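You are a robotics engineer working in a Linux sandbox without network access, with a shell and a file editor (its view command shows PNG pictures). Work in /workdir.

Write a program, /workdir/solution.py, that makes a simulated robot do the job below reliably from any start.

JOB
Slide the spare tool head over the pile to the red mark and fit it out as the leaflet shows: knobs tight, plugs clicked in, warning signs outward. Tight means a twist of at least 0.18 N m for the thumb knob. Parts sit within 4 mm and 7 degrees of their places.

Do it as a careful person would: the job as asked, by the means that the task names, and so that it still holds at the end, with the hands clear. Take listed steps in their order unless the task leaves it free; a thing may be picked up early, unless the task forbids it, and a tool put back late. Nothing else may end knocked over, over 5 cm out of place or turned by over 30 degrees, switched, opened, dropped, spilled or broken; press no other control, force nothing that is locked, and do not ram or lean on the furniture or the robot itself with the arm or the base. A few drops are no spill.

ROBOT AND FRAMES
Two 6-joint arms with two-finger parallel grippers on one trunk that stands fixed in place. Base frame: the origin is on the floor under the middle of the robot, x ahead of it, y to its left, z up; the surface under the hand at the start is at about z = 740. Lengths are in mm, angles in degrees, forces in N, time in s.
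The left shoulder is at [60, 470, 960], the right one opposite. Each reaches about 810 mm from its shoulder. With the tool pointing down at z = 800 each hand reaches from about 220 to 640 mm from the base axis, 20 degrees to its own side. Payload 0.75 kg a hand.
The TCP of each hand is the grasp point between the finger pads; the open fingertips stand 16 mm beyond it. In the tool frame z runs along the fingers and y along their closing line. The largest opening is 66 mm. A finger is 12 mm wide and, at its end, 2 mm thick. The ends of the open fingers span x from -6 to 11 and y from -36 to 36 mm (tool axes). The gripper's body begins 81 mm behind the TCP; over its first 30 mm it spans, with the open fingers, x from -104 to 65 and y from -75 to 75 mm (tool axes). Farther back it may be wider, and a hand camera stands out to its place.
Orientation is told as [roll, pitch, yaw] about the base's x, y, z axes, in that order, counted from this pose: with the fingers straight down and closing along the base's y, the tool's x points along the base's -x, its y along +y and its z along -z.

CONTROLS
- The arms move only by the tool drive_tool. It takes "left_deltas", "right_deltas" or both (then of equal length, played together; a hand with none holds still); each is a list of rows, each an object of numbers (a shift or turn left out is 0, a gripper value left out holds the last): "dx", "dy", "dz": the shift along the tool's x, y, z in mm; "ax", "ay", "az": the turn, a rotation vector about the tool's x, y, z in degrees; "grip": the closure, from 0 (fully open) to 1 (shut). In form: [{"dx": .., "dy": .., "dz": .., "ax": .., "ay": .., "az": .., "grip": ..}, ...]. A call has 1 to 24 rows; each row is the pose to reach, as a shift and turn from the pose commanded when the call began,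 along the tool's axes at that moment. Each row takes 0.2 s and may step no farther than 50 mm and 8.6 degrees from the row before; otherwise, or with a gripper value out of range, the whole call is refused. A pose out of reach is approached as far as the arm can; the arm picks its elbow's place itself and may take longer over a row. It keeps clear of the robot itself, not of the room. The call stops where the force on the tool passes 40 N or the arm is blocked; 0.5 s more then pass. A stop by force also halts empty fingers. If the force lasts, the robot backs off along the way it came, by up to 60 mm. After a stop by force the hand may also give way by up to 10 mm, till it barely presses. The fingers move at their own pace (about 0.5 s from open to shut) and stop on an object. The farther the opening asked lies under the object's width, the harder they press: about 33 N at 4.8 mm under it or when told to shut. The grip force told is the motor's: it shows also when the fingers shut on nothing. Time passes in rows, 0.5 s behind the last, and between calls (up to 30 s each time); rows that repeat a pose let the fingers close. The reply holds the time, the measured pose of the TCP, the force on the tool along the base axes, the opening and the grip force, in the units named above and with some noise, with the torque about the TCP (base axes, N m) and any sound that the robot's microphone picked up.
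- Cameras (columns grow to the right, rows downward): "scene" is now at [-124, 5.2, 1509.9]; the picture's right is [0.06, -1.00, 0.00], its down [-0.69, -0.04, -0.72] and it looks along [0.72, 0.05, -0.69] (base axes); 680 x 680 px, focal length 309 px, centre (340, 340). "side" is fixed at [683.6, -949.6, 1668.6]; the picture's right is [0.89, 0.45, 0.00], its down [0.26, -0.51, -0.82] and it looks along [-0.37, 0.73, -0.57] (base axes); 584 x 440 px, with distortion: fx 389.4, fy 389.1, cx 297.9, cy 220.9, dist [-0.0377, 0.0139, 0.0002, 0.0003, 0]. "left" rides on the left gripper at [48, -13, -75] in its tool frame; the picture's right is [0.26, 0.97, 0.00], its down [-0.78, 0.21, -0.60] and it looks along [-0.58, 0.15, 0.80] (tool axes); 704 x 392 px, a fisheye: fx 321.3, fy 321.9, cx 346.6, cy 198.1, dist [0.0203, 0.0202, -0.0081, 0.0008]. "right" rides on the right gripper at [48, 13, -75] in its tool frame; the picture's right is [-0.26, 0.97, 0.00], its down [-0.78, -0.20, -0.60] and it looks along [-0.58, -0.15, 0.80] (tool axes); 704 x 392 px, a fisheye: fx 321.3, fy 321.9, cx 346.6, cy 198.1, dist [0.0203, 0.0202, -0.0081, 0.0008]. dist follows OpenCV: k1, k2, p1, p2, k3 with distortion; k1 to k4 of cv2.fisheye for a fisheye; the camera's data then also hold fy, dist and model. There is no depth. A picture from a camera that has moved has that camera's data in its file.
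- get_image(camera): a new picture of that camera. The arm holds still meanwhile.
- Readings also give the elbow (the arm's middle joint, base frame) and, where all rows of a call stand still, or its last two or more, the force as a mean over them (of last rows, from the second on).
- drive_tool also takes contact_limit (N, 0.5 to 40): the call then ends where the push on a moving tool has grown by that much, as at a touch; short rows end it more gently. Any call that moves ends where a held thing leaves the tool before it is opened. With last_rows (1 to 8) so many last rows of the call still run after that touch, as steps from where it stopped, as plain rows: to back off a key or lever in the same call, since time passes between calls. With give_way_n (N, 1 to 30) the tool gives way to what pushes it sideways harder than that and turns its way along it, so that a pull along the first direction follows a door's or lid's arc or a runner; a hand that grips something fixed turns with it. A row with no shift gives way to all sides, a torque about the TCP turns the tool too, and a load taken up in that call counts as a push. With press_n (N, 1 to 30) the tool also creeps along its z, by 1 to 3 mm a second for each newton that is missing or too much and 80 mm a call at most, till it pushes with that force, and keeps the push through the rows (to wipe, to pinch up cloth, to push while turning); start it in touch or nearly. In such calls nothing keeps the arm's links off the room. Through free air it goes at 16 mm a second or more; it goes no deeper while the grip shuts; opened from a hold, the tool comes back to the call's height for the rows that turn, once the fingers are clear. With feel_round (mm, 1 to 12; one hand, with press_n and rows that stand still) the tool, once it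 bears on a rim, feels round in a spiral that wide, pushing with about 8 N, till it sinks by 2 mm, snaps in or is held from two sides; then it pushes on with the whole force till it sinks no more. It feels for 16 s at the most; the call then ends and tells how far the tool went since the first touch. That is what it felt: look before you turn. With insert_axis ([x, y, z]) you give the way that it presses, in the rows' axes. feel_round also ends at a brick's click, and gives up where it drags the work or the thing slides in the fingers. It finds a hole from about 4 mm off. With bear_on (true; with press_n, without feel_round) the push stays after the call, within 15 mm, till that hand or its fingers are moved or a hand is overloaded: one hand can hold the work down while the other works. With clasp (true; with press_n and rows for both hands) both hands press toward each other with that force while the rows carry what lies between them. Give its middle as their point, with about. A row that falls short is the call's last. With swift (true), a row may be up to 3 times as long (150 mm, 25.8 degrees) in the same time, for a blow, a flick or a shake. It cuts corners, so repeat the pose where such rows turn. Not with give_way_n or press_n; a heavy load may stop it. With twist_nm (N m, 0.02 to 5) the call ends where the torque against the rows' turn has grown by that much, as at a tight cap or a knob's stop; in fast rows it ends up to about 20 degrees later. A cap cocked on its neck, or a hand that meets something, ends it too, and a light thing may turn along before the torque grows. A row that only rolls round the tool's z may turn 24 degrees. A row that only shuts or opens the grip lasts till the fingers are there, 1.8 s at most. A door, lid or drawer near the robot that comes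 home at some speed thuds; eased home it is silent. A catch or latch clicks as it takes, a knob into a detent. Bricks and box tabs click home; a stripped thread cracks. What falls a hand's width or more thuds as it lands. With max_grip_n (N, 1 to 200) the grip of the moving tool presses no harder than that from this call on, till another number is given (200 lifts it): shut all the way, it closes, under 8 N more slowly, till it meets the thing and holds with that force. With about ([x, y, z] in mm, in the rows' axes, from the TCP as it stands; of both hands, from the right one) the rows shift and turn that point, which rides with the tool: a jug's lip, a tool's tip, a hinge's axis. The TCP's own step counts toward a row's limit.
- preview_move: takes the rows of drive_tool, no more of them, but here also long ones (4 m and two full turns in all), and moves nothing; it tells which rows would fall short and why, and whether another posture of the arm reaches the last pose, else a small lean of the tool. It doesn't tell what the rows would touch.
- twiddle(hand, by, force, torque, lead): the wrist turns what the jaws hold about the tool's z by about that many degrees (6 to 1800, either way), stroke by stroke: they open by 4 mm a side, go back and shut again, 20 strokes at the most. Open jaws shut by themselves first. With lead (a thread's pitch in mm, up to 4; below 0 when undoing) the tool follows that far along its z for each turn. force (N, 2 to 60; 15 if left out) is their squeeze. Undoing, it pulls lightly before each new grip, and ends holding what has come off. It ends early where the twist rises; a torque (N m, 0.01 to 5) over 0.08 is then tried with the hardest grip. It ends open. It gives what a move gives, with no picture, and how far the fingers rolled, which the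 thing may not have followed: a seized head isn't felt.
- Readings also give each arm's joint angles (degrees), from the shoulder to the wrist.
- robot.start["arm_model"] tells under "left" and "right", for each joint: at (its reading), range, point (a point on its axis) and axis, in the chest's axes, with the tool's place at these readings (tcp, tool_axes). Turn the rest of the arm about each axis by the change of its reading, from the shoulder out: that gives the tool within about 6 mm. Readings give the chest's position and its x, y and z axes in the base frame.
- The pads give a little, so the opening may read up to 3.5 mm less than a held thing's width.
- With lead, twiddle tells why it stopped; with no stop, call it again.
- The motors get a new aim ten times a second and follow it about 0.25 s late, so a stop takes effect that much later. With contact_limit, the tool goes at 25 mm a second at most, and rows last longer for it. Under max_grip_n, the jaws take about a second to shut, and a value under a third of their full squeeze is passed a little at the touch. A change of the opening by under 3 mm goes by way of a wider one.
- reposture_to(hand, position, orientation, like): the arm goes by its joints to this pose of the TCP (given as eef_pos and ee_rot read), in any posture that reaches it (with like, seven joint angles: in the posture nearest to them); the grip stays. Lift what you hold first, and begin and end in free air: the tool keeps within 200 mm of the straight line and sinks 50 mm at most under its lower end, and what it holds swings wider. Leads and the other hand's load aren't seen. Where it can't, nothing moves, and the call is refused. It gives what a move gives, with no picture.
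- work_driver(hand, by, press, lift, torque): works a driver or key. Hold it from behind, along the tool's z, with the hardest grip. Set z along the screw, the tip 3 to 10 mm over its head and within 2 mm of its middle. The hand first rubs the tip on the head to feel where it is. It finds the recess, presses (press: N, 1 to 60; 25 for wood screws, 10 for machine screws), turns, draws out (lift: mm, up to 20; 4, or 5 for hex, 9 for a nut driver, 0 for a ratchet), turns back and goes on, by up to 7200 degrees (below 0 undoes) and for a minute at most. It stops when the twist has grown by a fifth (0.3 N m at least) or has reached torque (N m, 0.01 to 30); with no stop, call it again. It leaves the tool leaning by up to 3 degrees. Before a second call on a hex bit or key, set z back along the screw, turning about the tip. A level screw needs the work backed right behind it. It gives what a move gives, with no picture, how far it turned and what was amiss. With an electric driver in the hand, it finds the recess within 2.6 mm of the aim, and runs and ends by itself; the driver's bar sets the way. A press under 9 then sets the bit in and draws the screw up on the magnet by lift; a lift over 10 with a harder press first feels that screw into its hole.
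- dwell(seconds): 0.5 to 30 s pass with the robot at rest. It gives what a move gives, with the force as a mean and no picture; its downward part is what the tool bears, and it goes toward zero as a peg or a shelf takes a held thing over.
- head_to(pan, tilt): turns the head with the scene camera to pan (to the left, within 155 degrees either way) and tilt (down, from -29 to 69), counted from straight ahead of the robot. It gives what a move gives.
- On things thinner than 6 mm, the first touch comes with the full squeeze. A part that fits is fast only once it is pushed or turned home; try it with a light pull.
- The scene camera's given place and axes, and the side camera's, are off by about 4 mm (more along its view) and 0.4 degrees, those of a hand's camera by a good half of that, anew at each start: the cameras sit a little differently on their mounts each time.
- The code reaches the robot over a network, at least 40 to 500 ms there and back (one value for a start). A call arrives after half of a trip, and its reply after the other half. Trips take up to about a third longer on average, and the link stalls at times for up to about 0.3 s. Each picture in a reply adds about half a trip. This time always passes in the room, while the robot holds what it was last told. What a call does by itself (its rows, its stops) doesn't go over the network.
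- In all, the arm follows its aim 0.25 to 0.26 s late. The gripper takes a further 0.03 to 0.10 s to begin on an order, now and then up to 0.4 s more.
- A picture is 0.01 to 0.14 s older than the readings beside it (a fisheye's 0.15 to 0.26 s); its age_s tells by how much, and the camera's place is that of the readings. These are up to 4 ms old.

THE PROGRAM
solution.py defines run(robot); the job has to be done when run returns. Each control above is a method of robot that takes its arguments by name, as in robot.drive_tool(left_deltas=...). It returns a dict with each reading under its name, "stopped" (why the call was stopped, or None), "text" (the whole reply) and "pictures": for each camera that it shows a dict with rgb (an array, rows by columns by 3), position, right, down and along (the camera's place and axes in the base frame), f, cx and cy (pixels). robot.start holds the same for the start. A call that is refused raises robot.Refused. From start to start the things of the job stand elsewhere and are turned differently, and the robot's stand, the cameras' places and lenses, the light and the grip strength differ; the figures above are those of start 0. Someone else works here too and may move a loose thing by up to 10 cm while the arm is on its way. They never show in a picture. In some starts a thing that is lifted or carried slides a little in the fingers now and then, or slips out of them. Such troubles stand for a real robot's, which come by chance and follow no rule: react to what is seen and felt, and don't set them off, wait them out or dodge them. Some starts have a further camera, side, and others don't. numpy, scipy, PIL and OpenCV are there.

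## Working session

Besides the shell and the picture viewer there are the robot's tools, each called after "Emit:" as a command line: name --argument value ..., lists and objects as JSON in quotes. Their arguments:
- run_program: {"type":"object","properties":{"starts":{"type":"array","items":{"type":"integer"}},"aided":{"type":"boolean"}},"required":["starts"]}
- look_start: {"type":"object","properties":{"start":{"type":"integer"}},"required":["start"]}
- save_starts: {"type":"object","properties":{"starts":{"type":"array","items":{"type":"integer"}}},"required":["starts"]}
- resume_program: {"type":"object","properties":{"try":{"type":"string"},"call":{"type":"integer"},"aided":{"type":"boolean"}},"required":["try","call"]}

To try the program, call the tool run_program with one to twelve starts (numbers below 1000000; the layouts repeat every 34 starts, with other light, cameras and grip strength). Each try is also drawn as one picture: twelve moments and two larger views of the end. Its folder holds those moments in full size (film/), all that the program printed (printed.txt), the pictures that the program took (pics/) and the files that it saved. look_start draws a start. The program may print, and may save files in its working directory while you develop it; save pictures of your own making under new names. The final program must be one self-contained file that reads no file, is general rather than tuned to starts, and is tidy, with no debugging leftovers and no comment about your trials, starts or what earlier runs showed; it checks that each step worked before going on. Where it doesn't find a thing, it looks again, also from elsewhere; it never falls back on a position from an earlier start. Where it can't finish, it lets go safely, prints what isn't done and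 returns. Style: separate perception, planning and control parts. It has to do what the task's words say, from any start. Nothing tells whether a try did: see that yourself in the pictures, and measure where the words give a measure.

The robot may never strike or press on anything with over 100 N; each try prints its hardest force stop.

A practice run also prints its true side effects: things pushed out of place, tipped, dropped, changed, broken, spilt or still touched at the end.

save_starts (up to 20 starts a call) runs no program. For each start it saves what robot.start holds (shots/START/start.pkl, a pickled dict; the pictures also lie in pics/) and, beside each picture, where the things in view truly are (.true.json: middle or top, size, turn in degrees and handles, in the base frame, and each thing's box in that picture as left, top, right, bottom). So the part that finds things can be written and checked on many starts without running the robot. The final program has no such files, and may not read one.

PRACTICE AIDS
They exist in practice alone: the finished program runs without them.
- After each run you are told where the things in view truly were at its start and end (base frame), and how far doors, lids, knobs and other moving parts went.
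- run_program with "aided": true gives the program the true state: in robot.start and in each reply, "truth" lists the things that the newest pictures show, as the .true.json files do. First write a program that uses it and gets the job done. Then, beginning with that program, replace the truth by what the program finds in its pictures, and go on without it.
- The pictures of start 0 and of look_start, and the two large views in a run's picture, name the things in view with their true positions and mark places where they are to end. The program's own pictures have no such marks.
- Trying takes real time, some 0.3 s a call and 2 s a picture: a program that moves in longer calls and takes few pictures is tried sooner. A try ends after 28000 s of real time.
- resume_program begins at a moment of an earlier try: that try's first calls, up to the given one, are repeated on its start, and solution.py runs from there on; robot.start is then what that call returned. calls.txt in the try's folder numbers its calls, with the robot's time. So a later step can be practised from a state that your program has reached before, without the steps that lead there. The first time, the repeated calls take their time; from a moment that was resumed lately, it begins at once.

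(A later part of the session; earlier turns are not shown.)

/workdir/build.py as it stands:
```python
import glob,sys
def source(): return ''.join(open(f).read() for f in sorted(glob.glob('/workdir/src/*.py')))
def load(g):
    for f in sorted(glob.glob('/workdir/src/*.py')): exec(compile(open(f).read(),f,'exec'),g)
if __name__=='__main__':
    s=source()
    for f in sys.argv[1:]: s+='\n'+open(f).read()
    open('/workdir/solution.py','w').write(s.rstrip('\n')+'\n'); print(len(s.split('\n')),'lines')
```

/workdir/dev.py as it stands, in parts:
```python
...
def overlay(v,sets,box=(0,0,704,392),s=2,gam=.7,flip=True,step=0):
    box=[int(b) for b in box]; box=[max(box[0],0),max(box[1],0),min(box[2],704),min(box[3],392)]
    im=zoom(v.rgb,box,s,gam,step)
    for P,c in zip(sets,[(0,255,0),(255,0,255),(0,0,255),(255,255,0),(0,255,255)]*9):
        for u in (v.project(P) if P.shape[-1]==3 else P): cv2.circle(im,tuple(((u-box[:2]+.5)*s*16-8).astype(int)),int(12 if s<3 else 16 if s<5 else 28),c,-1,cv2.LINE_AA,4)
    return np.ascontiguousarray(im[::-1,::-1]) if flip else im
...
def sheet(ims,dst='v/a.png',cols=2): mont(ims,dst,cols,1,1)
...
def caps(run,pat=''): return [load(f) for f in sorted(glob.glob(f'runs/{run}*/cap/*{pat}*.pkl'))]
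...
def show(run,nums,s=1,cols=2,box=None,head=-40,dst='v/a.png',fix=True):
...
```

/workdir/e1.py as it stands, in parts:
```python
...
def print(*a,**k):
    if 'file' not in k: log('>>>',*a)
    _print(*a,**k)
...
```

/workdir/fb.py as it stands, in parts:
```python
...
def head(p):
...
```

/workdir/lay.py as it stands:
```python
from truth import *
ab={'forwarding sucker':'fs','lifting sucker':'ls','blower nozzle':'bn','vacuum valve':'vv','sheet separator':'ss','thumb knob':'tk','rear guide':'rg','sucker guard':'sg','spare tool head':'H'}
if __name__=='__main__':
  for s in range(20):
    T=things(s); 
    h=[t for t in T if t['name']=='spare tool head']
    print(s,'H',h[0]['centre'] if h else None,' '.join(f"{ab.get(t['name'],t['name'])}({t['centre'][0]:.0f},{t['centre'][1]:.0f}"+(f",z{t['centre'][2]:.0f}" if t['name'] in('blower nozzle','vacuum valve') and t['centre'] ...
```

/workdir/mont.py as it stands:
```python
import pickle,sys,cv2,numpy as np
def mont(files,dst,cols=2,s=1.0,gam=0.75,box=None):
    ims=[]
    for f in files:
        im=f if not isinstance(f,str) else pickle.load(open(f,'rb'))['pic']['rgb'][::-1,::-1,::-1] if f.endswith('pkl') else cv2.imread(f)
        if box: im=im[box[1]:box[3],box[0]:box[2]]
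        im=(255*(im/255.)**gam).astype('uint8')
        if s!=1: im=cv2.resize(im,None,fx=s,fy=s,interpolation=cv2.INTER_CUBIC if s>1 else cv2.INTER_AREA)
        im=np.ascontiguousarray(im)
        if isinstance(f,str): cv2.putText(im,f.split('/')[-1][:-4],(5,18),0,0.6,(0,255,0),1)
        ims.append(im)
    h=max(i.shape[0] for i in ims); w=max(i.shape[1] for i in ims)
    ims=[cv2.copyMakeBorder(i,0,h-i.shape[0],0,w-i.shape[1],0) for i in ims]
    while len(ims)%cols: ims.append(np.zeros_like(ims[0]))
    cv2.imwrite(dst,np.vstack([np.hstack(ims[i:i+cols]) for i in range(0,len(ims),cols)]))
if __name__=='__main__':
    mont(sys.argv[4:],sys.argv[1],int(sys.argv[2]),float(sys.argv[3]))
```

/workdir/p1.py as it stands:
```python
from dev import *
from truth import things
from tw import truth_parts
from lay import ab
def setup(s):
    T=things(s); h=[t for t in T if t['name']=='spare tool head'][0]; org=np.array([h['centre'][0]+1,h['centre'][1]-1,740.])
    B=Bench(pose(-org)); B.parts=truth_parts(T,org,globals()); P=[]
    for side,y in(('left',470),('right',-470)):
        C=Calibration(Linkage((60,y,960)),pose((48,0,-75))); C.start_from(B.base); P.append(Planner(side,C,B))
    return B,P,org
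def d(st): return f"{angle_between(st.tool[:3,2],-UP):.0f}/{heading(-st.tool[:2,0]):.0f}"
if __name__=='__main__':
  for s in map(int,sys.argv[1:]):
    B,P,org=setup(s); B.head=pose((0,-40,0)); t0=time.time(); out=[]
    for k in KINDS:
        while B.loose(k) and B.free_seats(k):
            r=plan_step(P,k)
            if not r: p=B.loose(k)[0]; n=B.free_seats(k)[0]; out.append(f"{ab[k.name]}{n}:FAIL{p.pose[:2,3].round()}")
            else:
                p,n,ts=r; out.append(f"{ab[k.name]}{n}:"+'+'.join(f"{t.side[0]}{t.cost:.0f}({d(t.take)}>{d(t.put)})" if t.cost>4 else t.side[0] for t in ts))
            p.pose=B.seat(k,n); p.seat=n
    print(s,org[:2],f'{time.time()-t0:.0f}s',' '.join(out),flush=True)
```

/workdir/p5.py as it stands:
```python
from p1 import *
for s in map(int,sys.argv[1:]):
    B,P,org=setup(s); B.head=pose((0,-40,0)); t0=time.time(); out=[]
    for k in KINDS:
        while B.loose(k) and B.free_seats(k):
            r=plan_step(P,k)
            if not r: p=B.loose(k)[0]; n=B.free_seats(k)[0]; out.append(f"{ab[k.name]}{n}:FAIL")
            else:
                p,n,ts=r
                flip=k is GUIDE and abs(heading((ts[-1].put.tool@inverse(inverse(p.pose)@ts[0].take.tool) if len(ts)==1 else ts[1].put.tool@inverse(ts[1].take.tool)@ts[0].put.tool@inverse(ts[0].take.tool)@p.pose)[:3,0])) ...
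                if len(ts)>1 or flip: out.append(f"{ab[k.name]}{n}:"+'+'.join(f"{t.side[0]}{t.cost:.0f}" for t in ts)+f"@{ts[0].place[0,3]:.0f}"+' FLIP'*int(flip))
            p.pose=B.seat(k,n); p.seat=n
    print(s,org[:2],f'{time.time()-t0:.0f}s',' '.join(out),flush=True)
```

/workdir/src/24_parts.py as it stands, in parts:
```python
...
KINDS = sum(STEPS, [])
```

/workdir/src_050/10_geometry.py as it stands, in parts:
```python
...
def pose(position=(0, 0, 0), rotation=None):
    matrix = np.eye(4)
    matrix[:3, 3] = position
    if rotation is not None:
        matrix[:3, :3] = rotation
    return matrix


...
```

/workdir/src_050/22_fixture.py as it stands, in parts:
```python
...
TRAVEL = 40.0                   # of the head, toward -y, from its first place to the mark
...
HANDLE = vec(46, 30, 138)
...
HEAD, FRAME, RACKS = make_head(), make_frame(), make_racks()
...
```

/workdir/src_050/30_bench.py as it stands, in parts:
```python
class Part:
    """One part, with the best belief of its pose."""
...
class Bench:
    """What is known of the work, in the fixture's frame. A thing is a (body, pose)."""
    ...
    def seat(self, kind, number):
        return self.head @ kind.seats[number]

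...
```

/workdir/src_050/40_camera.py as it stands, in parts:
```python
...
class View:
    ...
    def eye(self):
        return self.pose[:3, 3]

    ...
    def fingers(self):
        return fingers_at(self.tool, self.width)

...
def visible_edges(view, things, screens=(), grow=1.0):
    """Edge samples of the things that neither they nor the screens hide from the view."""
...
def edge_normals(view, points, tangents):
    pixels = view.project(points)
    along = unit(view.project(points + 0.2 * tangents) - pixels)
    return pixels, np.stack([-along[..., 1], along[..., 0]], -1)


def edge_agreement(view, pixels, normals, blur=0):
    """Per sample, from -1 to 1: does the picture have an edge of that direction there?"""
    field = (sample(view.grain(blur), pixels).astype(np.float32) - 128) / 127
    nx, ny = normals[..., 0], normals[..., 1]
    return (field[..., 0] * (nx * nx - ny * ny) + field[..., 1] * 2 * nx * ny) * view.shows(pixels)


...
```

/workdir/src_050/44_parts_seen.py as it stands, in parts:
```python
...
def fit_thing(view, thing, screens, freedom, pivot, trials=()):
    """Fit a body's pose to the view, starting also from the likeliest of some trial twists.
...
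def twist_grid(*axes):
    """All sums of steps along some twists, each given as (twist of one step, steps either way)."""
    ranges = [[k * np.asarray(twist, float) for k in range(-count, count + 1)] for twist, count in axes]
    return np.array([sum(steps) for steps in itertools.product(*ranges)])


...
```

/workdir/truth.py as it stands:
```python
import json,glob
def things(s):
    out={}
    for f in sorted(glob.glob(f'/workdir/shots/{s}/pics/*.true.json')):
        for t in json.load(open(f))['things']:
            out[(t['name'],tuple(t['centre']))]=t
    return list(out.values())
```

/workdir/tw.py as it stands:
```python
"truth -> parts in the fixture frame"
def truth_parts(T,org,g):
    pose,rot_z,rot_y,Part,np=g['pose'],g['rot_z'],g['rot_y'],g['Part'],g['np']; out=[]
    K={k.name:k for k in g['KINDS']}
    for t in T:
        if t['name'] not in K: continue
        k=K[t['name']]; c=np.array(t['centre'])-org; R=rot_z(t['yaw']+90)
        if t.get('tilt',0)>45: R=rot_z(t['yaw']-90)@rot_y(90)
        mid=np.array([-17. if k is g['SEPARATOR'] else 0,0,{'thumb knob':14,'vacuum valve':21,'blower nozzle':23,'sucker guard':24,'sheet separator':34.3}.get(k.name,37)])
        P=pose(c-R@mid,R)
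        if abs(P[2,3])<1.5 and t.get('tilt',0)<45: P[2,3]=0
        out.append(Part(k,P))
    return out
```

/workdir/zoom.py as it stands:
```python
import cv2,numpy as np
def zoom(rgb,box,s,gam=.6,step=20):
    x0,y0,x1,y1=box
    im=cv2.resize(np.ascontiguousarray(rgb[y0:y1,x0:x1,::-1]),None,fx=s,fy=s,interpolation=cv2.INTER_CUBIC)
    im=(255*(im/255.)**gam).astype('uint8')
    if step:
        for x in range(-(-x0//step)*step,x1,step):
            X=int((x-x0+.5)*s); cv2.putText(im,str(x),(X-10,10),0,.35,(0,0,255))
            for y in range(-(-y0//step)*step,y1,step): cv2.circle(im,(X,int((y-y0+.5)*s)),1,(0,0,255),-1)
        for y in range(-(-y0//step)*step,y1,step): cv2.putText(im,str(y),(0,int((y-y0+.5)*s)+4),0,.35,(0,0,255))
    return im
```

```bash
cd /workdir && cat mock.py; cat o1.txt | tail -3
```

```text
"smoke test without the simulator: python mock.py START  (uses solution.py as built, vision replaced by belief)"
import sys,os,pickle,copy
S=int(sys.argv[1]); d=f'/tmp/mock_start{S}'; os.makedirs(d,exist_ok=True); src=open('/workdir/solution.py').read()
sys.path.insert(0,'/workdir'); os.chdir('/workdir')
from truth import things as _things
from tw import truth_parts as _tp
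_T=_things(S); _LF=pickle.load(open('/workdir/leaflets.pkl','rb')); os.chdir(d)
i=src.find('# experiment harness'); i=i if i>0 else len(src)
exec(compile(src[:i],'/workdir/solution.py','exec'))
_good=lambda:Fit(np.eye(4),.8,150,np.eye(6)*.01)
fit_camera=lambda *a:None; head_shift=lambda *a:0
fit_standing=lambda v,p,*a:(p.pose,_good()); fit_offered=fit_seated=fit_standing; fit_held=lambda v,t,b,h,*s:(h,_good())
Arm.SAG=Arm.PLAY_BY_LEVER=np.zeros(6); Arm.PLAY=np.full(6,1e-3); Arm.STIFFNESS=np.full(6,1e7); Arm._learn_bias=lambda *a:None
class Mock:
    class Refused(Exception): pass
    def __init__(m):
        m.start=pickle.load(open(f'/workdir/shots/{S}/start.pkl','rb')); m.r={k:v for k,v in m.start.items() if k!='pictures'}; m.r.update(stopped=None,text=''); m.stop={}; m.T={}; m.mount={}
        for s in SIDES:
            m.T[s]=pose(m.r[s+'_eef_pos'],Rotation.from_euler('xyz',m.r[s+'_ee_rot'],degrees=True).as_matrix()@DOWNWARD); m.mount[s]=inverse(m.T[s])@View(m.start['pictures'][s]).read_pose; m.stop[s]=0
    def reply(m,s):
        m.r[s+'_eef_pos']=m.T[s][:3,3].tolist(); m.r[s+'_ee_rot']=Rotation.from_matrix(m.T[s][:3,:3]@DOWNWARD).as_euler('xyz',degrees=True).tolist(); m.r[s+'_moment']=-.5*m.T[s][:3,2]; m.r['time_s']+=1; return dict(m.r)
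    def drive_tool(m,left_deltas=None,right_deltas=None,**k):
        s='left' if left_deltas else 'right'; R=(left_deltas or right_deltas); assert len(R)<=24; r=R[-1]
        m.T[s]=m.T[s]@pose((r['dx'],r['dy'],r['dz']),turn((r['ax'],r['ay'],r['az']))); m.r[s+'_width']=max(66*(1-r['grip']),m.stop[s]*(r['grip']>.99)); return m.reply(s)
    def reposture_to(m,hand,position,orientation,like):
        m.T[hand]=pose(position,Rotation.from_euler('xyz',orientation,degrees=True).as_matrix()@DOWNWARD); return m.reply(hand)
    def get_image(m,camera):
        P=m.T[camera]@m.mount[camera]; return dict(pictures={camera:dict(m.start['pictures'][camera],position=P[:3,3],right=P[:3,0],down=P[:3,1],along=P[:3,2])})
M=Mock()
def _pre(name,f):
    g=getattr(Hand,name)
    def h(s,*a,**k): M.stop[s.side]=f(*a); return g(s,*a,**k)
    setattr(Hand,name,h)
_pre('_grip',lambda p,t,*a:p.kind.widths[t.grasp]); _pre('_stroke',lambda *a:30); _pre('slide',lambda *a:24)
_press=Arm.press
def _p(a,F,*x): r=_press(a,F,*x); a.clicked|=bool(norm(F)); return r
Arm.press=_p
def _locate(j):
    h=[t for t in _T if t['name']=='spare tool head'][0]; org=np.array([h['centre'][0]+1,h['centre'][1]-1,740.]); j.bench.base=pose(-org)
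    for H in j.hands.values(): H.calibration.start_from(np.eye(4)); H.anchor(pose(org)@H.rest); H.calibration.start_from(j.bench.base); j.busy=H
    j.bench.parts=_tp(_T,org,globals()); j.bench.leaflet=LEAFLET,_LF.get(S,pose((195,-100,0),rot_z(-3)))
def _again(j,parts,spread=0):
    for p in parts: p.pose=j.bench.settled(p.kind,p.pose,0) if not p.upright else p.pose
Survey.signs_shown=lambda s,w:w; Job.locate=_locate; Job.survey=lambda j:None; Job.search_again=_again
exec(compile('\n'*src[:i].count('\n')+src[i:],'/workdir/solution.py','exec'))
if 'save' in globals(): save=lambda *a,**k:0
run(M)
if os.path.exists('log.txt'): os.system(r"grep '^==\|^>>>\|^  File\|Error\|^real\|^hard' log.txt | cut -c1-120")
3 [490. 120.] 61s ss1:r6+l2@-122 bn0:FAIL bn1:FAIL rg1:r1+l1@-122
5 [490.  70.] 23s rg1:r1+l1@-122
6 [440.  20.] 61s tk1:FAIL rg1:r1+l1@-122
```

```bash
cd /workdir && sed -i "s/B.head=pose((0,-40,0)); t0/B.head=pose((0,-40,0)); B.leaflet=LEAFLET,pickle.load(open('leaflets.pkl','rb')).get(s,pose((195,-100,0),rot_z(-3))); t0/" p5.py; pkill -f p5.py; (python p5.py 1 2 3 6 8 9 > o1.txt &) ; python p5.py 10 14 17 19 ; sleep 45; cat o1.txt
```

```text
10 [490.  20.] 21s rg1:r1+l1@-122
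14 [490. 120.] 55s rg1:r1+l1@-122
17 [490.  20.] 24s rg1:r1+l1@-122
19 [490. -80.] 26s fs0:l0+r1@-122
1 [540. -30.] 22s fs0:l1+r0@-122 rg1:r2+l2@-122
2 [490.  20.] 39s fs0:l7+r0@-122 rg1:r1+l1@-122
3 [490. 120.] 20s ss1:r4+l2@-122 rg1:r1+l1@-122
6 [440.  20.] 30s rg1:r1+l1@-122
8 [ 490. -180.] 37s ls0:l0+r0@-122 ls1:l1+r1@-122 fs0:l0+r0@-122
9 [490.  20.] 21s rg1:r1+l1@-122
```

```bash
cd /workdir && python build.py e1.py && python mock.py 9 | tail -3
```

```text
3231 lines
>>> The head stands at the mark and is fitted out.
real time 39 robot 361.0 MB 196 cpu 109
The head stands at the mark and is fitted out.
```

Emit:
run_program --starts '[26,27,28,29,30,31]' --aided false

```text
start 26: the program ran to its end; ended at 1194 s after 694 calls; force stops 0; side effects: none; picture: runs/052_start26/film.png
truly, at the start (base frame, mm): lifting sucker middle [318.0, -6.0, 777.0], turned 70.0 degrees; forwarding sucker middle [388.0, 200.0, 777.0], turned 120.0 degrees; sheet separator middle [309.0, -193.0, 774.0], turned -142.0 degrees; rear guide middle [495.0, -290.0, 777.0], turned -90.0 degrees; lifting sucker middle [641.0, 460.0, 777.0], turned 120.0 degrees; forwarding sucker middle [658.0, 193.0, 777.0], turned 33.0 degrees; sheet separator middle [662.0, -461.0, 774.0], turned 145.0 degrees; rear guide middle [495.0, -380.0, 777.0], turned -90.0 degrees; sucker guard middle [565.0, -335.0, 764.0], turned -90.0 degrees; blower nozzle middle [326.0, 242.0, 763.0], turned 27.0 degrees; thumb knob middle [358.0, -401.0, 754.0], turned 80.0 degrees; blower nozzle middle [394.0, 101.0, 763.0], turned 2.0 degrees; thumb knob middle [445.0, -429.0, 754.0], turned 38.0 degrees; vacuum valve middle [378.0, -47.0, 761.0], turned 14.0 degrees; spare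 tool head middle [489.0, 21.0, 836.0], slid to 0.0 (shut 0.0, open 40.0)
truly, at the end (base frame, mm): lifting sucker middle [480.0, -44.0, 829.0], turned 61.0 degrees; forwarding sucker middle [483.0, 55.0, 829.0], turned 110.0 degrees; sheet separator middle [413.0, -106.0, 809.0], turned -90.0 degrees; rear guide middle [474.0, -143.0, 825.0], turned -90.0 degrees; lifting sucker middle [479.0, 4.0, 829.0], turned 70.0 degrees; forwarding sucker middle [482.0, -94.0, 829.0], turned 33.0 degrees; sheet separator middle [413.0, 67.0, 809.0], turned -90.0 degrees; rear guide middle [474.0, 105.0, 825.0], turned -90.0 degrees; sucker guard middle [454.0, -19.0, 864.0], turned -90.0 degrees; blower nozzle middle [432.0, -41.0, 840.0], turned 78.0 degrees; thumb knob middle [432.0, -105.0, 858.0], turned 85.0 degrees; blower nozzle middle [432.0, 3.0, 839.0], turned 13.0 degrees; thumb knob middle [432.0, 67.0, 858.0], turned 8.0 degrees; vacuum valve middle [536.0, -49.0, 854.0], turned 33.0 degrees
truly, parts that move: spare tool head slides from 0 (shut) to 40 (open) mm: 0 at the start, 0 to 41.7 on the way, 39.1 at the end
The head stands at the mark and is fitted out.

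start 27: the program ran to its end; ended at 1241 s after 744 calls; force stops 0; side effects: none; picture: runs/052_start27/film.png
truly, at the start (base frame, mm): lifting sucker middle [518.0, 239.0, 777.0], turned -136.0 degrees; forwarding sucker middle [454.0, 462.0, 777.0], turned -164.0 degrees; sheet separator middle [314.0, -108.0, 774.0], turned -163.0 degrees; rear guide middle [495.0, -290.0, 777.0], turned -90.0 degrees; lifting sucker middle [352.0, 67.0, 777.0], turned 152.0 degrees; forwarding sucker middle [583.0, 502.0, 777.0], turned -63.0 degrees; sheet separator middle [415.0, -256.0, 774.0], turned 119.0 degrees; rear guide middle [495.0, -380.0, 777.0], turned -90.0 degrees; sucker guard middle [565.0, -335.0, 764.0], turned -90.0 degrees; blower nozzle middle [744.0, 340.0, 763.0], turned -150.0 degrees; blower nozzle middle [333.0, 166.0, 763.0], turned -67.0 degrees; thumb knob middle [362.0, -392.0, 754.0], turned 72.0 degrees; vacuum valve middle [672.0, 265.0, 761.0], turned 157.0 degrees; spare tool head middle [489.0, 21.0, 836.0], slid to 0.0 (shut 0.0, open 40.0)
truly, at the end (base frame, mm): lifting sucker middle [479.0, 5.0, 829.0], turned -136.0 degrees; forwarding sucker middle [481.0, 53.0, 829.0], turned 155.0 degrees; sheet separator middle [413.0, 66.0, 809.0], turned -90.0 degrees; rear guide middle [473.0, 103.0, 825.0], turned -90.0 degrees; lifting sucker middle [479.0, -45.0, 829.0], turned 141.0 degrees; forwarding sucker middle [482.0, -93.0, 829.0], turned -43.0 degrees; sheet separator middle [413.0, -107.0, 809.0], turned -90.0 degrees; rear guide middle [474.0, -144.0, 825.0], turned -90.0 degrees; sucker guard middle [454.0, -21.0, 864.0], turned -90.0 degrees; thumb knob middle [432.0, 66.0, 858.0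], turned 3.0 degrees; thumb knob middle [432.0, -106.0, 858.0], turned 72.0 degrees; vacuum valve middle [536.0, -50.0, 854.0], turned -165.0 degrees
truly, parts that move: spare tool head slides from 0 (shut) to 40 (open) mm: 0 at the start, 0 to 41.1 on the way, 40.2 at the end
The head stands at the mark and is fitted out.

start 28: the program ran to its end; ended at 1701 s after 888 calls; force stops 0; side effects: none; picture: runs/052_start28/film.png
truly, at the start (base frame, mm): lifting sucker middle [740.0, 368.0, 777.0], turned -6.0 degrees; forwarding sucker middle [779.0, 460.0, 777.0], turned -122.0 degrees; sheet separator middle [690.0, -213.0, 774.0], turned -92.0 degrees; rear guide middle [545.0, -140.0, 777.0], turned -90.0 degrees; lifting sucker middle [579.0, 384.0, 777.0], turned 133.0 degrees; forwarding sucker middle [512.0, 650.0, 777.0], turned 173.0 degrees; sheet separator middle [353.0, -105.0, 774.0], turned -64.0 degrees; rear guide middle [545.0, -230.0, 777.0], turned -90.0 degrees; sucker guard middle [615.0, -185.0, 764.0], turned -90.0 degrees; blower nozzle middle [359.0, 290.0, 763.0], turned 2.0 degrees; thumb knob middle [385.0, -185.0, 754.0], turned 138.0 degrees; blower nozzle middle [438.0, 304.0, 763.0], turned 120.0 degrees; thumb knob middle [432.0, -273.0, 754.0], turned 17.0 degrees; vacuum valve middle [482.0, 342.0, 762.0], turned -177.0 degrees; spare tool head middle [539.0, 171.0, 836.0], slid to 0.0 (shut 0.0, open 40.0)
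truly, at the end (base frame, mm): lifting sucker middle [531.0, 105.0, 829.0], turned 4.0 degrees; forwarding sucker middle [533.0, 55.0, 829.0], turned 158.0 degrees; sheet separator middle [463.0, 45.0, 809.0], turned -92.0 degrees; rear guide middle [524.0, 254.0, 825.0], turned -90.0 degrees; lifting sucker middle [530.0, 155.0, 829.0], turned 163.0 degrees; forwarding sucker middle [531.0, 205.0, 829.0], turned 112.0 degrees; sheet separator middle [463.0, 217.0, 809.0], turned -90.0 degrees; rear guide middle [524.0, 7.0, 825.0], turned -90.0 degrees; sucker guard middle [504.0, 131.0, 864.0], turned -90.0 degrees; thumb knob middle [482.0, 44.0, 858.0], turned 178.0 degrees; thumb knob middle [482.0, 216.0, 858.0], turned 21.0 degrees; vacuum valve middle [586.0, 100.0, 854.0], turned -121.0 degrees
truly, parts that move: spare tool head slides from 0 (shut) to 40 (open) mm: 0 at the start, 0 to 41.3 on the way, 40 at the end
Trying again: the vacuum valve is not where it was.
The head stands at the mark and is fitted out.

start 29: the program ran to its end; ended at 1409 s after 754 calls; force stops 0; side effects: none; picture: runs/052_start29/film.png
truly, at the start (base frame, mm): lifting sucker middle [279.0, 267.0, 777.0], turned 40.0 degrees; forwarding sucker middle [311.0, 177.0, 777.0], turned 50.0 degrees; sheet separator middle [293.0, 85.0, 774.0], turned 158.0 degrees; rear guide middle [495.0, -290.0, 777.0], turned -90.0 degrees; lifting sucker middle [430.0, 504.0, 777.0], turned 179.0 degrees; forwarding sucker middle [376.0, 92.0, 777.0], turned -144.0 degrees; sheet separator middle [391.0, -485.0, 774.0], turned 39.0 degrees; rear guide middle [495.0, -380.0, 777.0], turned -90.0 degrees; sucker guard middle [565.0, -335.0, 764.0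], turned -90.0 degrees; blower nozzle middle [447.0, 458.0, 763.0], turned 177.0 degrees; thumb knob middle [410.0, -326.0, 754.0], turned -93.0 degrees; blower nozzle middle [448.0, 242.0, 763.0], turned 33.0 degrees; thumb knob middle [324.0, -306.0, 754.0], turned 34.0 degrees; vacuum valve middle [732.0, 396.0, 761.0], turned 52.0 degrees; spare tool head middle [489.0, 21.0, 836.0], slid to 0.0 (shut 0.0, open 40.0)
truly, at the end (base frame, mm): lifting sucker middle [480.0, 4.0, 829.0], turned 101.0 degrees; forwarding sucker middle [483.0, 53.0, 829.0], turned 60.0 degrees; sheet separator middle [413.0, 66.0, 809.0], turned -90.0 degrees; rear guide middle [475.0, -142.0, 825.0], turned -90.0 degrees; lifting sucker middle [481.0, -43.0, 829.0], turned -171.0 degrees; forwarding sucker middle [483.0, -95.0, 829.0], turned -154.0 degrees; sheet separator middle [413.0, -106.0, 809.0], turned -90.0 degrees; rear guide middle [474.0, 104.0, 825.0], turned -90.0 degrees; sucker guard middle [454.0, -21.0, 864.0], turned -90.0 degrees; blower nozzle middle [432.0, 2.0, 840.0], turned 107.0 degrees; thumb knob middle [432.0, 66.0, 858.0], turned -163.0 degrees; blower nozzle middle [432.0, -42.0, 839.0], turned 74.0 degrees; thumb knob middle [432.0, -106.0, 858.0], turned 19.0 degrees; vacuum valve middle [536.0, -50.0, 854.0], turned 14.0 degrees
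truly, parts that move: spare tool head slides from 0 (shut) to 40 (open) mm: 0 at the start, 0 to 41.8 on the way, 39.9 at the end
Trying again: the rear guide slipped out of the right hand.
The head stands at the mark and is fitted out.

start 30: the program ran to its end; ended at 1293 s after 743 calls; force stops 0; side effects: none; picture: runs/052_start30/film.png
truly, at the start (base frame, mm): lifting sucker middle [284.0, 150.0, 777.0], turned 174.0 degrees; forwarding sucker middle [316.0, 509.0, 777.0], turned 15.0 degrees; sheet separator middle [343.0, 4.0, 774.0], turned 1.0 degrees; rear guide middle [495.0, -240.0, 777.0], turned -90.0 degrees; lifting sucker middle [600.0, 464.0, 777.0], turned 65.0 degrees; forwarding sucker middle [589.0, 276.0, 777.0], turned -170.0 degrees; sheet separator middle [446.0, -381.0, 774.0], turned 18.0 degrees; rear guide middle [495.0, -330.0, 777.0], turned -90.0 degrees; sucker guard middle [565.0, -285.0, 764.0], turned -90.0 degrees; blower nozzle middle [336.0, 375.0, 763.0], turned -117.0 degrees; thumb knob middle [353.0, -263.0, 754.0], turned -135.0 degrees; blower nozzle middle [323.0, 234.0, 763.0], turned -3.0 degrees; thumb knob middle [387.0, -186.0, 754.0], turned -96.0 degrees; vacuum valve middle [340.0, 173.0, 761.0], turned -110.0 degrees; spare tool head middle [489.0, 71.0, 836.0], slid to 0.0 (shut 0.0, open 40.0)
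truly, at the end (base frame, mm): lifting sucker middle [480.0, 7.0, 829.0], turned 134.0 degrees; forwarding sucker middle [481.0, 107.0, 829.0], turned -31.0 degrees; sheet separator middle [413.0, 118.0, 809.0], turned -90.0 degrees; rear guide middle [473.0, -92.0, 825.0], turned -90.0 degrees; lifting sucker middle [479.0, 57.0, 829.0], turned 6.0 degrees; forwarding sucker middle [481.0, -41.0, 829.0], turned 174.0 degrees; sheet separator middle [414.0, -55.0, 809.0], turned -90.0 degrees; rear guide middle [473.0, 156.0, 825.0], turned -90.0 degrees; sucker guard middle [453.0, 32.0, 864.0], turned -90.0 degrees; blower nozzle middle [432.0, 10.0, 840.0], turned -83.0 degrees; thumb knob middle [432.0, -54.0, 858.0], turned -151.0 degrees; blower nozzle middle [432.0, 54.0, 840.0], turned 5.0 degrees; thumb knob middle [432.0, 118.0, 858.0], turned -30.0 degrees; vacuum valve middle [536.0, 2.0, 853.0], turned -140.0 degrees
truly, parts that move: spare tool head slides from 0 (shut) to 40 (open) mm: 0 at the start, 0 to 40.9 on the way, 38 at the end
Trying again: the rear guide slipped out of the left hand.
The head stands at the mark and is fitted out.

start 31: the program ran to its end; ended at 1388 s after 757 calls; force stops 0; side effects: none; picture: runs/052_start31/film.png
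truly, at the start (base frame, mm): lifting sucker middle [303.0, 141.0, 777.0], turned -33.0 degrees; forwarding sucker middle [290.0, 313.0, 777.0], turned -116.0 degrees; sheet separator middle [307.0, 40.0, 774.0], turned -125.0 degrees; rear guide middle [495.0, -190.0, 777.0], turned -90.0 degrees; lifting sucker middle [367.0, 135.0, 777.0], turned 83.0 degrees; forwarding sucker middle [661.0, 306.0, 777.0], turned 157.0 degrees; sheet separator middle [729.0, -248.0, 774.0], turned -156.0 degrees; rear guide middle [495.0, -280.0, 777.0], turned -90.0 degrees; sucker guard middle [565.0, -235.0, 764.0], turned -90.0 degrees; blower nozzle middle [364.0, 304.0, 763.0], turned -34.0 degrees; thumb knob middle [322.0, -206.0, 754.0], turned 26.0 degrees; blower nozzle middle [660.0, 419.0, 763.0], turned -56.0 degrees; thumb knob middle [476.0, -375.0, 754.0], turned -75.0 degrees; vacuum valve middle [458.0, 284.0, 771.0], turned -126.0 degrees; spare tool head middle [489.0, 121.0, 836.0], slid to 0.0 (shut 0.0, open 40.0)
truly, at the end (base frame, mm): forwarding sucker middle [483.0, 155.0, 829.0], turned -126.0 degrees; sheet separator middle [414.0, 165.0, 809.0], turned -90.0 degrees; rear guide middle [475.0, 203.0, 825.0], turned -90.0 degrees; forwarding sucker middle [482.0, 6.0, 829.0], turned -173.0 degrees; sheet separator middle [413.0, -7.0, 809.0], turned -90.0 degrees; rear guide middle [473.0, -44.0, 825.0], turned -90.0 degrees; sucker guard middle [452.0, 79.0, 864.0], turned -90.0 degrees; blower nozzle middle [432.0, 102.0, 839.0], turned -85.0 degrees; thumb knob middle [432.0, -6.0, 858.0], turned -53.0 degrees; blower nozzle middle [432.0, 58.0, 839.0], turned -105.0 degrees; thumb knob middle [432.0, 166.0, 858.0], turned -167.0 degrees
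truly, parts that move: spare tool head slides from 0 (shut) to 40 (open) mm: 0 at the start, 0 to 40.4 on the way, 39.9 at the end
The head stands at the mark and is fitted out.
```

```bash
cd /workdir; python - <<'E'
from dev import *
ims=[]
for s in (27,28,31,30):
    V=[v for v in caps(f'052_start{s}','seated') if v.d['kind']=='sucker guard']
    v=V[-1]; im=overlay(v,[],s=1); cv2.putText(im,f'{s} '+v.name,(5,18),0,.6,(0,255,255),2); ims.append(im)
sheet(ims)
E
for s in 26 27 28 29 30 31; do echo "--$s"; grep "HEAD\|>>>\|real time\|== slide" runs/052_start$s/log.txt | cut -c1-100 | tr '\n' ';'; echo; done; sed -n '/^def head_shift/,/^def /p' src/40_camera.py src/42_calibration.py
```

```text
--26
== slide left 40/-40 t 158.7;   HEAD moved -39.9 to -39.9;>>> The head stands at the mark and is fitted out.;real time 1315 robot 1193.5 MB 323 cpu 136;
--27
== slide left 40/-40 t 159.8;   HEAD moved -40.2 to -40.2;   HEAD moved 4.7 to -35.5;== slide left 40/-40 t 1099.7;   HEAD moved -4.6 to -40.1;>>> The head stands at the mark and is fitted out.;real time 1385 robot 1240.8 MB 325 cpu 130;
--28
== slide left 20/-30 t 404.9;   HEAD moved -40.3 to -40.3;>>> Trying again: the vacuum valve is not where it was.;   HEAD moved 4.8 to -35.5;   HEAD moved -4.5 to -40.0;>>> The head stands at the mark and is fitted out.;real time 1858 robot 1701.0 MB 498 cpu 358;
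--29
== slide left 40/-40 t 178.4;   HEAD moved -40.3 to -40.3;   HEAD moved 3.3 to -37.0;== slide left 40/-40 t 1025.2;   HEAD moved -2.5 to -39.5;>>> Trying again: the rear guide slipped out of the right hand.;>>> The head stands at the mark and is fitted out.;real time 1495 robot 1408.8 MB 321 cpu 134;
--30
   HEAD moved -49.0 to -49.0;   HEAD moved 48.0 to -1.0;== slide left 30/-40 t 163.0;   HEAD moved -39.9 to -40.9;   HEAD moved 2.4 to -38.5;>>> Trying again: the rear guide slipped out of the left hand.;>>> The head stands at the mark and is fitted out.;real time 1401 robot 1292.8 MB 331 cpu 129;
--31
== slide left 20/-30 t 179.0;   HEAD moved -40.1 to -40.1;>>> The head stands at the mark and is fitted out.;real time 1496 robot 1388.0 MB 324 cpu 130;
def head_shift(view, head, screens):
    """How far the head plainly lies along its rails from where it is believed, or 0."""
    points, tangents = visible_edges(view, [(HEAD, head)], screens + view.fingers(), 2.0)
    across = np.abs(tangents[:, 1]) < 0.8
    if across.sum() < 40:
        return 0.0
    shifts = np.arange(-1.5 * TRAVEL - 2, 4, 0.5) - head[1, 3]
    moved = points[across] + shifts[:, None, None] * (0, 1, 0)
    scores = edge_agreement(view, *edge_normals(view, moved, tangents[across]), 1.2).mean(1)
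    plain = scores.max() > max(0.28, 1.4 * scores[np.abs(shifts) < 1.2].max(initial=0))
    return shifts[scores.argmax()] if plain else 0.0


def fit_mount(view):
```

View /workdir/v/a.png

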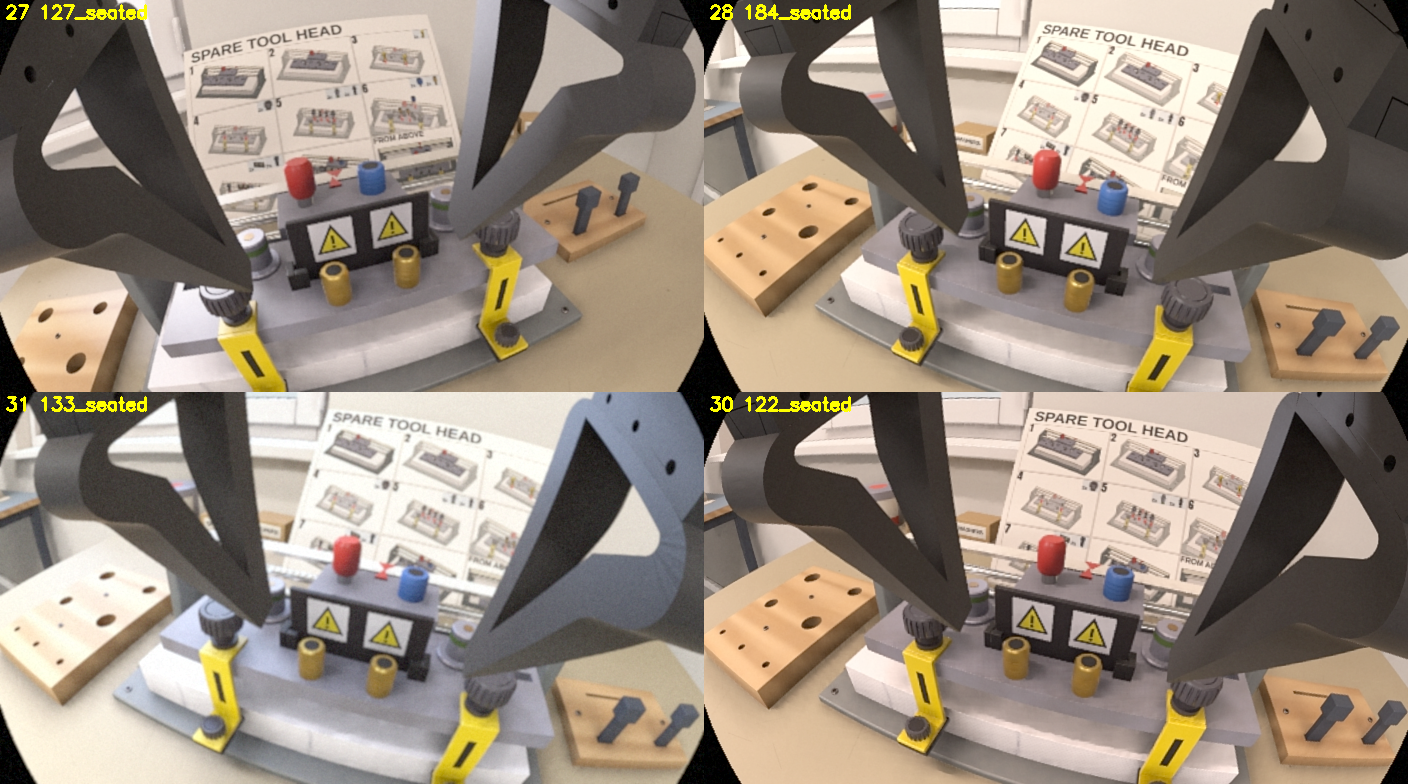

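```bash
cd /workdir && head -8 runs/052_start30/log.txt | cut -c1-250; head -6 runs/052_start28/log.txt | cut -c1-330; sed -n '/^def fit_camera/,/^def head_shift/p' src/42_calibration.py; sed -n '/^def fit_edges/,/^def /p' src/40_camera.py; cat > hh.py <<'E'
from dev import *
TR={'051_start20':39.8,'051_start22':40,'051_start23':40.7,'051_start24':40.5,'051_start25':38.8,'052_start26':39.1,'052_start27':40.2,'052_start28':40,'052_start29':39.9,'052_start30':38,'052_start31':39.9}
def head_error(view,bench):
    things=bench.things(); out=[]
    for k in (0,1):
        where,fit=fit_thing(view,things[k],things[:k]+things[k+1:]+view.fingers(),np.diag([.01,3,.01,.01,.01,.01]),HANDLE,twist_grid((np.eye(6)[1],3)))
        out.append((where[1,3]-things[k][1][1,3],fit.support,fit.count))
    return out
for r,t in TR.items():
    V=caps(r,'seated'); V=[v for v in V if v.d['kind']=='sucker guard'][-1:]+V[-3:]; o=[]
    for v in V:
        B=Bench(np.eye(4)); B.head=pose((0,v.d['head'],0))
        for k in KINDS[:-1]:
            for n in range(len(k.seats)): B.parts.append(Part(k,B.seat(k,n)))
        a,b=head_error(v,B); o.append(f"{v.d['head']+a[0]-b[0]+t:.1f}({a[1]:.1f},{b[1]:.1f},{b[2]})")
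    print(r,'belief err',round(v.d['head']+t,1),*o)
E
python hh.py
```

```text
located left 34.1 [-492.0 -58.0 -739.8]
cal left [0.77, 0.71, 0.72, 0.73, 0.76, 0.73] [-0.1 -0.1 -0.6 3.6 3.2 2.3]
cal right [0.78, 0.74, 0.76, 0.72, 0.73, 0.76] [0.1 -0.0 -0.3 -1.0 -1.0 5.0]
   HEAD moved -49.0 to -49.0
   HEAD moved 48.0 to -1.0
== searched 26 26 147.7 rg[5 -400 0] rg[5 -310 0] sg[75 -355 0] bn[-168 164 0] bn[-154 305 0] vv[-150 104 0] fs[99 206 0] fs[-175 440 0] ls[-206 80 0] ls[110 394 0] tk[-103 -256 0] tk[-138 -332 0] ss[-147 -48 0] ss[-49 -435 0] missing []
== slide left 30/-40 t 163.0
   squeeze 20 23.8
located left 36.0 [-547.9 -166.8 -739.9]
cal left [0.72, 0.68, 0.67, 0.65, 0.72, 0.67] [-0.0 0.1 0.4 2.6 0.3 0.8]
cal right [0.66, 0.67, 0.62, 0.63, 0.68, 0.68] [0.1 0.2 0.3 -1.1 1.9 -1.5]
== searched 47 47 404.9 rg[5 -310 0] rg[6 -400 0] sg[76 -356 0] bn[-182 120 0] bn[-102 134 0] fs[-30 482 0] ls[202 198 0] ls[40 214 0] tk[-108 -443 0] tk[-155 -355 0] ss[-171 -267 0] ss[167 -384 0] vv[-59 193 22]L missing ['fs']
== slide left 20/-30 t 404.9
   squeeze 20 23.8
def fit_camera(view, things, screens, doubt):
    """Correct the view's pose by the edges of things whose places are known."""
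    slack = np.sqrt(np.diag(doubt))
    swing = norm(slack[3:]) + norm(slack[:3]) / 4
    freedom = np.linalg.cholesky(4 * doubt)
    start, tried = view.pose, []

    def edges():
        return visible_edges(view, things, list(screens) + view.fingers(), 2.0)

    points, tangents = edges()
    swings = [np.eye(4)]
    if swing > 1.0 and len(points) > 40:
        span = min(3 * swing, 9.0)
        swings = best_swing(view, points[::2], tangents[::2], (span, span, span), 0.6, 2.0)
    for first in swings:
        view.pose = inverse(first) @ start
        for reaches in ((8, 6, 4), (3, 2, 1.5, 1.5)) if swing > 1.0 else ((4, 3, 2, 1.5, 1.5),):
            fit = fit_edges(view, *edges(), view.eye, freedom, reaches)
            view.pose = inverse(fit.motion) @ view.pose
        tried.append((fit, view.pose))
    fit, found = max(tried, key=lambda pair: pair[0].support)
    good = fit.support > 0.45 and fit.count > 60
    view.pose = found if good else start
    return fit if good else None


def head_shift(view, head, screens):
def fit_edges(view, points, tangents, pivot, freedom, reaches=(6, 4, 3, 2, 1.5, 1.5)):
    """Move edge samples rigidly till they lie on the picture's edges.

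    freedom is a 6 x n matrix: its columns are the twists about the pivot that are
    allowed, each as large as one standard deviation of what is known beforehand.
    """
    count = freedom.shape[1]
    state, covariance, support = np.zeros(count), freedom @ freedom.T, 0.0
    if len(points) < 8:
        return Fit(np.eye(4), 0.0, len(points), covariance)
    for reach in reaches:
        motion = nudged(np.eye(4), freedom @ state, pivot)
        moved = apply(motion, points)
        pixels, normals = edge_normals(view, moved, tangents @ motion[:3, :3].T)
        offsets, weights = nearest_edges(view, pixels, normals, reach)
        weights = weights * view.shows(pixels)
        pull = np.stack([((view.project(moved + 0.1 * axis) - pixels) * normals).sum(1) * 10
                         for axis in np.eye(3)], 1)
        lever = moved - apply(motion, pivot)
        slope = np.c_[pull, np.radians(np.cross(lever, pull))] @ freedom
        change = np.zeros(count)
        for _ in range(4):
            miss = offsets - slope @ change
            trust = weights / (1 + (miss / (0.45 * reach)) ** 2) ** 2 / max(1.0, 0.5 * reach) ** 2
            info = slope.T @ (slope * trust[:, None]) + np.eye(count)
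            change = np.linalg.solve(info, slope.T @ (trust * offsets) - state)
        state += change
        support = float(np.mean(weights * (np.abs(offsets - slope @ change) < 1.0)))
        covariance = freedom @ np.linalg.solve(info, freedom.T)
    return Fit(nudged(np.eye(4), freedom @ state, pivot), support, len(points), covariance)


def best_swing(view, points, tangents, spans, step, blur):
051_start20 belief err -0.2 -0.1(0.7,0.7,197) 0.4(0.7,0.6,146) 0.1(0.6,0.7,124) -0.2(0.7,0.6,262)
051_start22 belief err 2.5 2.6(0.7,0.7,184) 2.6(0.7,0.7,113) 2.6(0.6,0.7,168) 3.1(0.7,0.7,258)
051_start23 belief err 1.1 0.9(0.6,0.7,198) 1.1(0.6,0.7,131) 0.8(0.7,0.6,270) -0.3(0.4,0.8,78)
051_start24 belief err 0.8 0.6(0.7,0.7,194) 0.6(0.6,0.7,153) 0.6(0.6,0.8,122) -0.3(0.4,0.7,71)
051_start25 belief err -1.2 -0.3(0.6,0.6,202) -0.1(0.7,0.6,151) 0.1(0.4,0.6,132) -1.2(0.6,0.8,112)
052_start26 belief err -0.8 -0.1(0.8,0.7,189) -0.1(0.8,0.7,189) -0.1(0.7,0.7,158) -0.4(0.7,0.7,103)
052_start27 belief err 0.1 4.7(0.6,0.7,196) 4.7(0.6,0.7,196) -0.5(0.7,0.5,141) 0.2(0.6,0.7,107)
052_start28 belief err 0.0 -0.1(0.7,0.7,184) -0.1(0.6,0.7,280) 0.0(0.7,0.6,140) 0.2(0.6,0.8,109)
052_start29 belief err 0.4 -0.1(0.7,0.7,195) 0.1(0.6,0.7,119) -0.0(0.7,0.7,261) 0.5(0.6,0.7,111)
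052_start30 belief err -0.5 -0.1(0.6,0.8,183) -0.1(0.6,0.8,183) -0.1(0.7,0.6,115) 0.2(0.6,0.8,110)
052_start31 belief err -0.2 0.3(0.6,0.6,187) 0.1(0.7,0.6,127) 0.1(0.6,0.6,115) -0.1(0.5,0.6,172)
```

```bash
cd /workdir && python - <<'E'
from dev import *
V=caps('052_start30','sv')
n=[int(v.name[:3]) for v in V if v.d['head']<-45]; print(n,[(v.name[:3],v.d['fit'] and round(v.d['fit'],2),v.d['head']) for v in V[18:26]])
show('052_start30',[n[0],n[-1]+1],head=0)
E
grep -n "^==\|>>>" runs/052_start28/log.txt | cut -c1-200 | sed -n '8,24p'
```

```text
[23, 24, 25] [('019', 0.76, np.float64(0.0)), ('020', 0.51, np.float64(0.0)), ('021', 0.75, np.float64(0.0)), ('022', 0.73, np.float64(0.0)), ('023', 0.5, np.float64(-49.0)), ('024', 0.71, np.float64(-49.0)), ('025', 0.67, np.float64(-49.0)), ('026', 0.61, np.float64(-1.0))]
98:== tk 1 left 1 g 8 20/-40 20/-30 cost 0.6 t 790.3
110:== tighten left 0 304.0 t 824.9
150:== ls 1 left 1 g 7 10/-60 10/-30 cost 0.8 t 1009.2
165:== ls 0 left 1 g 10 40/-10 40/-0 cost 2.2 t 1046.0
180:== fs 1 left 1 g 7 10/20 10/-40 cost 0.4 t 1080.3
196:== searched 18 138 1268.8 rg[5 -310 0] rg[6 -400 0] sg[76 -356 0] bn[-182 120 0] bn[-102 134 0] vv[-59 193 22]L fs[239 290 0] missing []
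197:== fs 0 left 1 g 10 40/-0 40/-80 cost 3.5 t 1268.8
212:== vv 0 left 2 g 37 13/-88 13/-99 cost 12.3 t 1304.5
219:== vv 0 left 1 g 32 41/-92 50/-10 cost 3.9 t 1354.6
221:>>> Trying again: the vacuum valve is not where it was.
222:== searched 3 152 1374.8 rg[5 -310 0] rg[6 -400 0] sg[76 -356 0] bn[-182 120 0] bn[-102 134 0] vv[-128 90 11]L missing []
223:== vv 0 left 1 g 31 49/-91 40/-20 cost 4.7 t 1374.8
242:== bn 0 left 1 g 7 10/-20 10/-40 cost 1.5 t 1425.4
260:== bn 1 left 1 g 6 0/-30 0/-0 cost 1.6 t 1467.2
276:== sg 0 right 1 g 26 60/90 60/90 cost 10.4 t 1497.3
297:== rg 0 right 1 g 179 50/90 50/90 cost 3.4 t 1556.6
322:== rg 1 right 2 g 176 20/90 20/130 cost 1.3 t 1623.2
```

View /workdir/v/a.png

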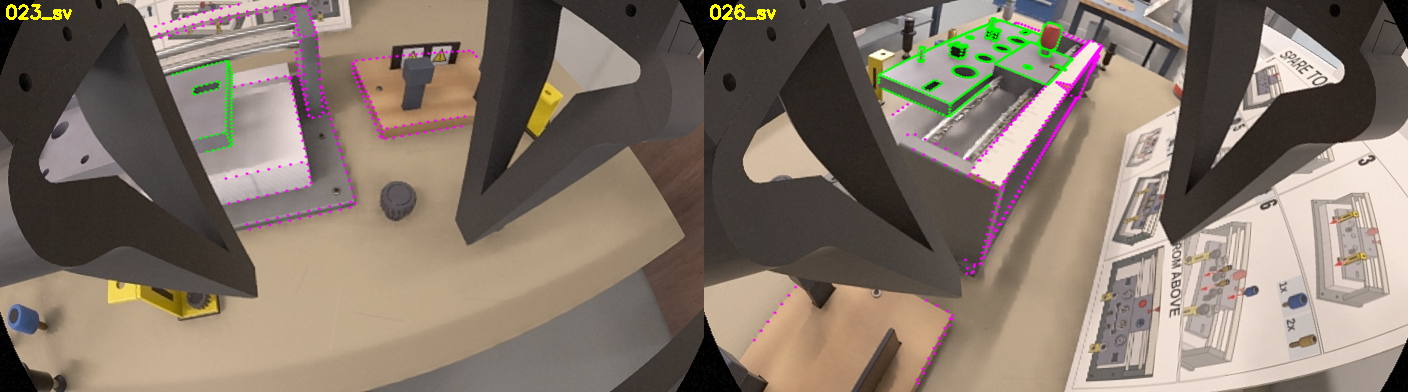

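```bash
cd /workdir && python - <<'E'
from dev import *
def stats(view,head):
    points, tangents = visible_edges(view, [(HEAD, head)], view.fingers(), 2.0)
    across = np.abs(tangents[:, 1]) < 0.8 if len(points) else np.zeros(0,bool)
    if across.sum()<40: return across.sum(),0,0,0
    shifts = np.arange(-1.5 * TRAVEL - 2, 4, 0.5) - head[1, 3]
    moved = points[across] + shifts[:, None, None] * (0, 1, 0)
    scores = edge_agreement(view, *edge_normals(view, moved, tangents[across]), 1.2).mean(1)
    far=np.abs(shifts)>8
    return int(across.sum()),round(float(scores[np.abs(shifts)<1.2].max()),2),round(float(scores[far].max()),2),float(shifts[far][scores[far].argmax()])
R=[]
for s in (26,29,30,31):
    for v in caps(f'052_start{s}','sv')[:26]:
        r=stats(v,np.eye(4))
        if r[0]>=40: R.append(r)
R=np.array(R); R=R[R[:,0].argsort()]
for lo,hi in ((40,60),(60,90),(90,130),(130,200),(200,999)):
    m=R[(R[:,0]>=lo)&(R[:,0]<hi)]; print(lo,len(m),'true',m[:,1].min(),np.median(m[:,1]),'false max',m[:,2].max())
print(stats(caps('052_start30','023')[0],np.eye(4)))
E
```

```text
40 5 true 0.41 0.45 false max 0.59
60 2 true 0.48 0.5 false max 0.15
90 11 true 0.47 0.55 false max 0.19
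130 10 true 0.48 0.58 false max 0.19
200 48 true 0.49 0.585 false max 0.37
(54, 0.41, 0.59, -49.0)
```

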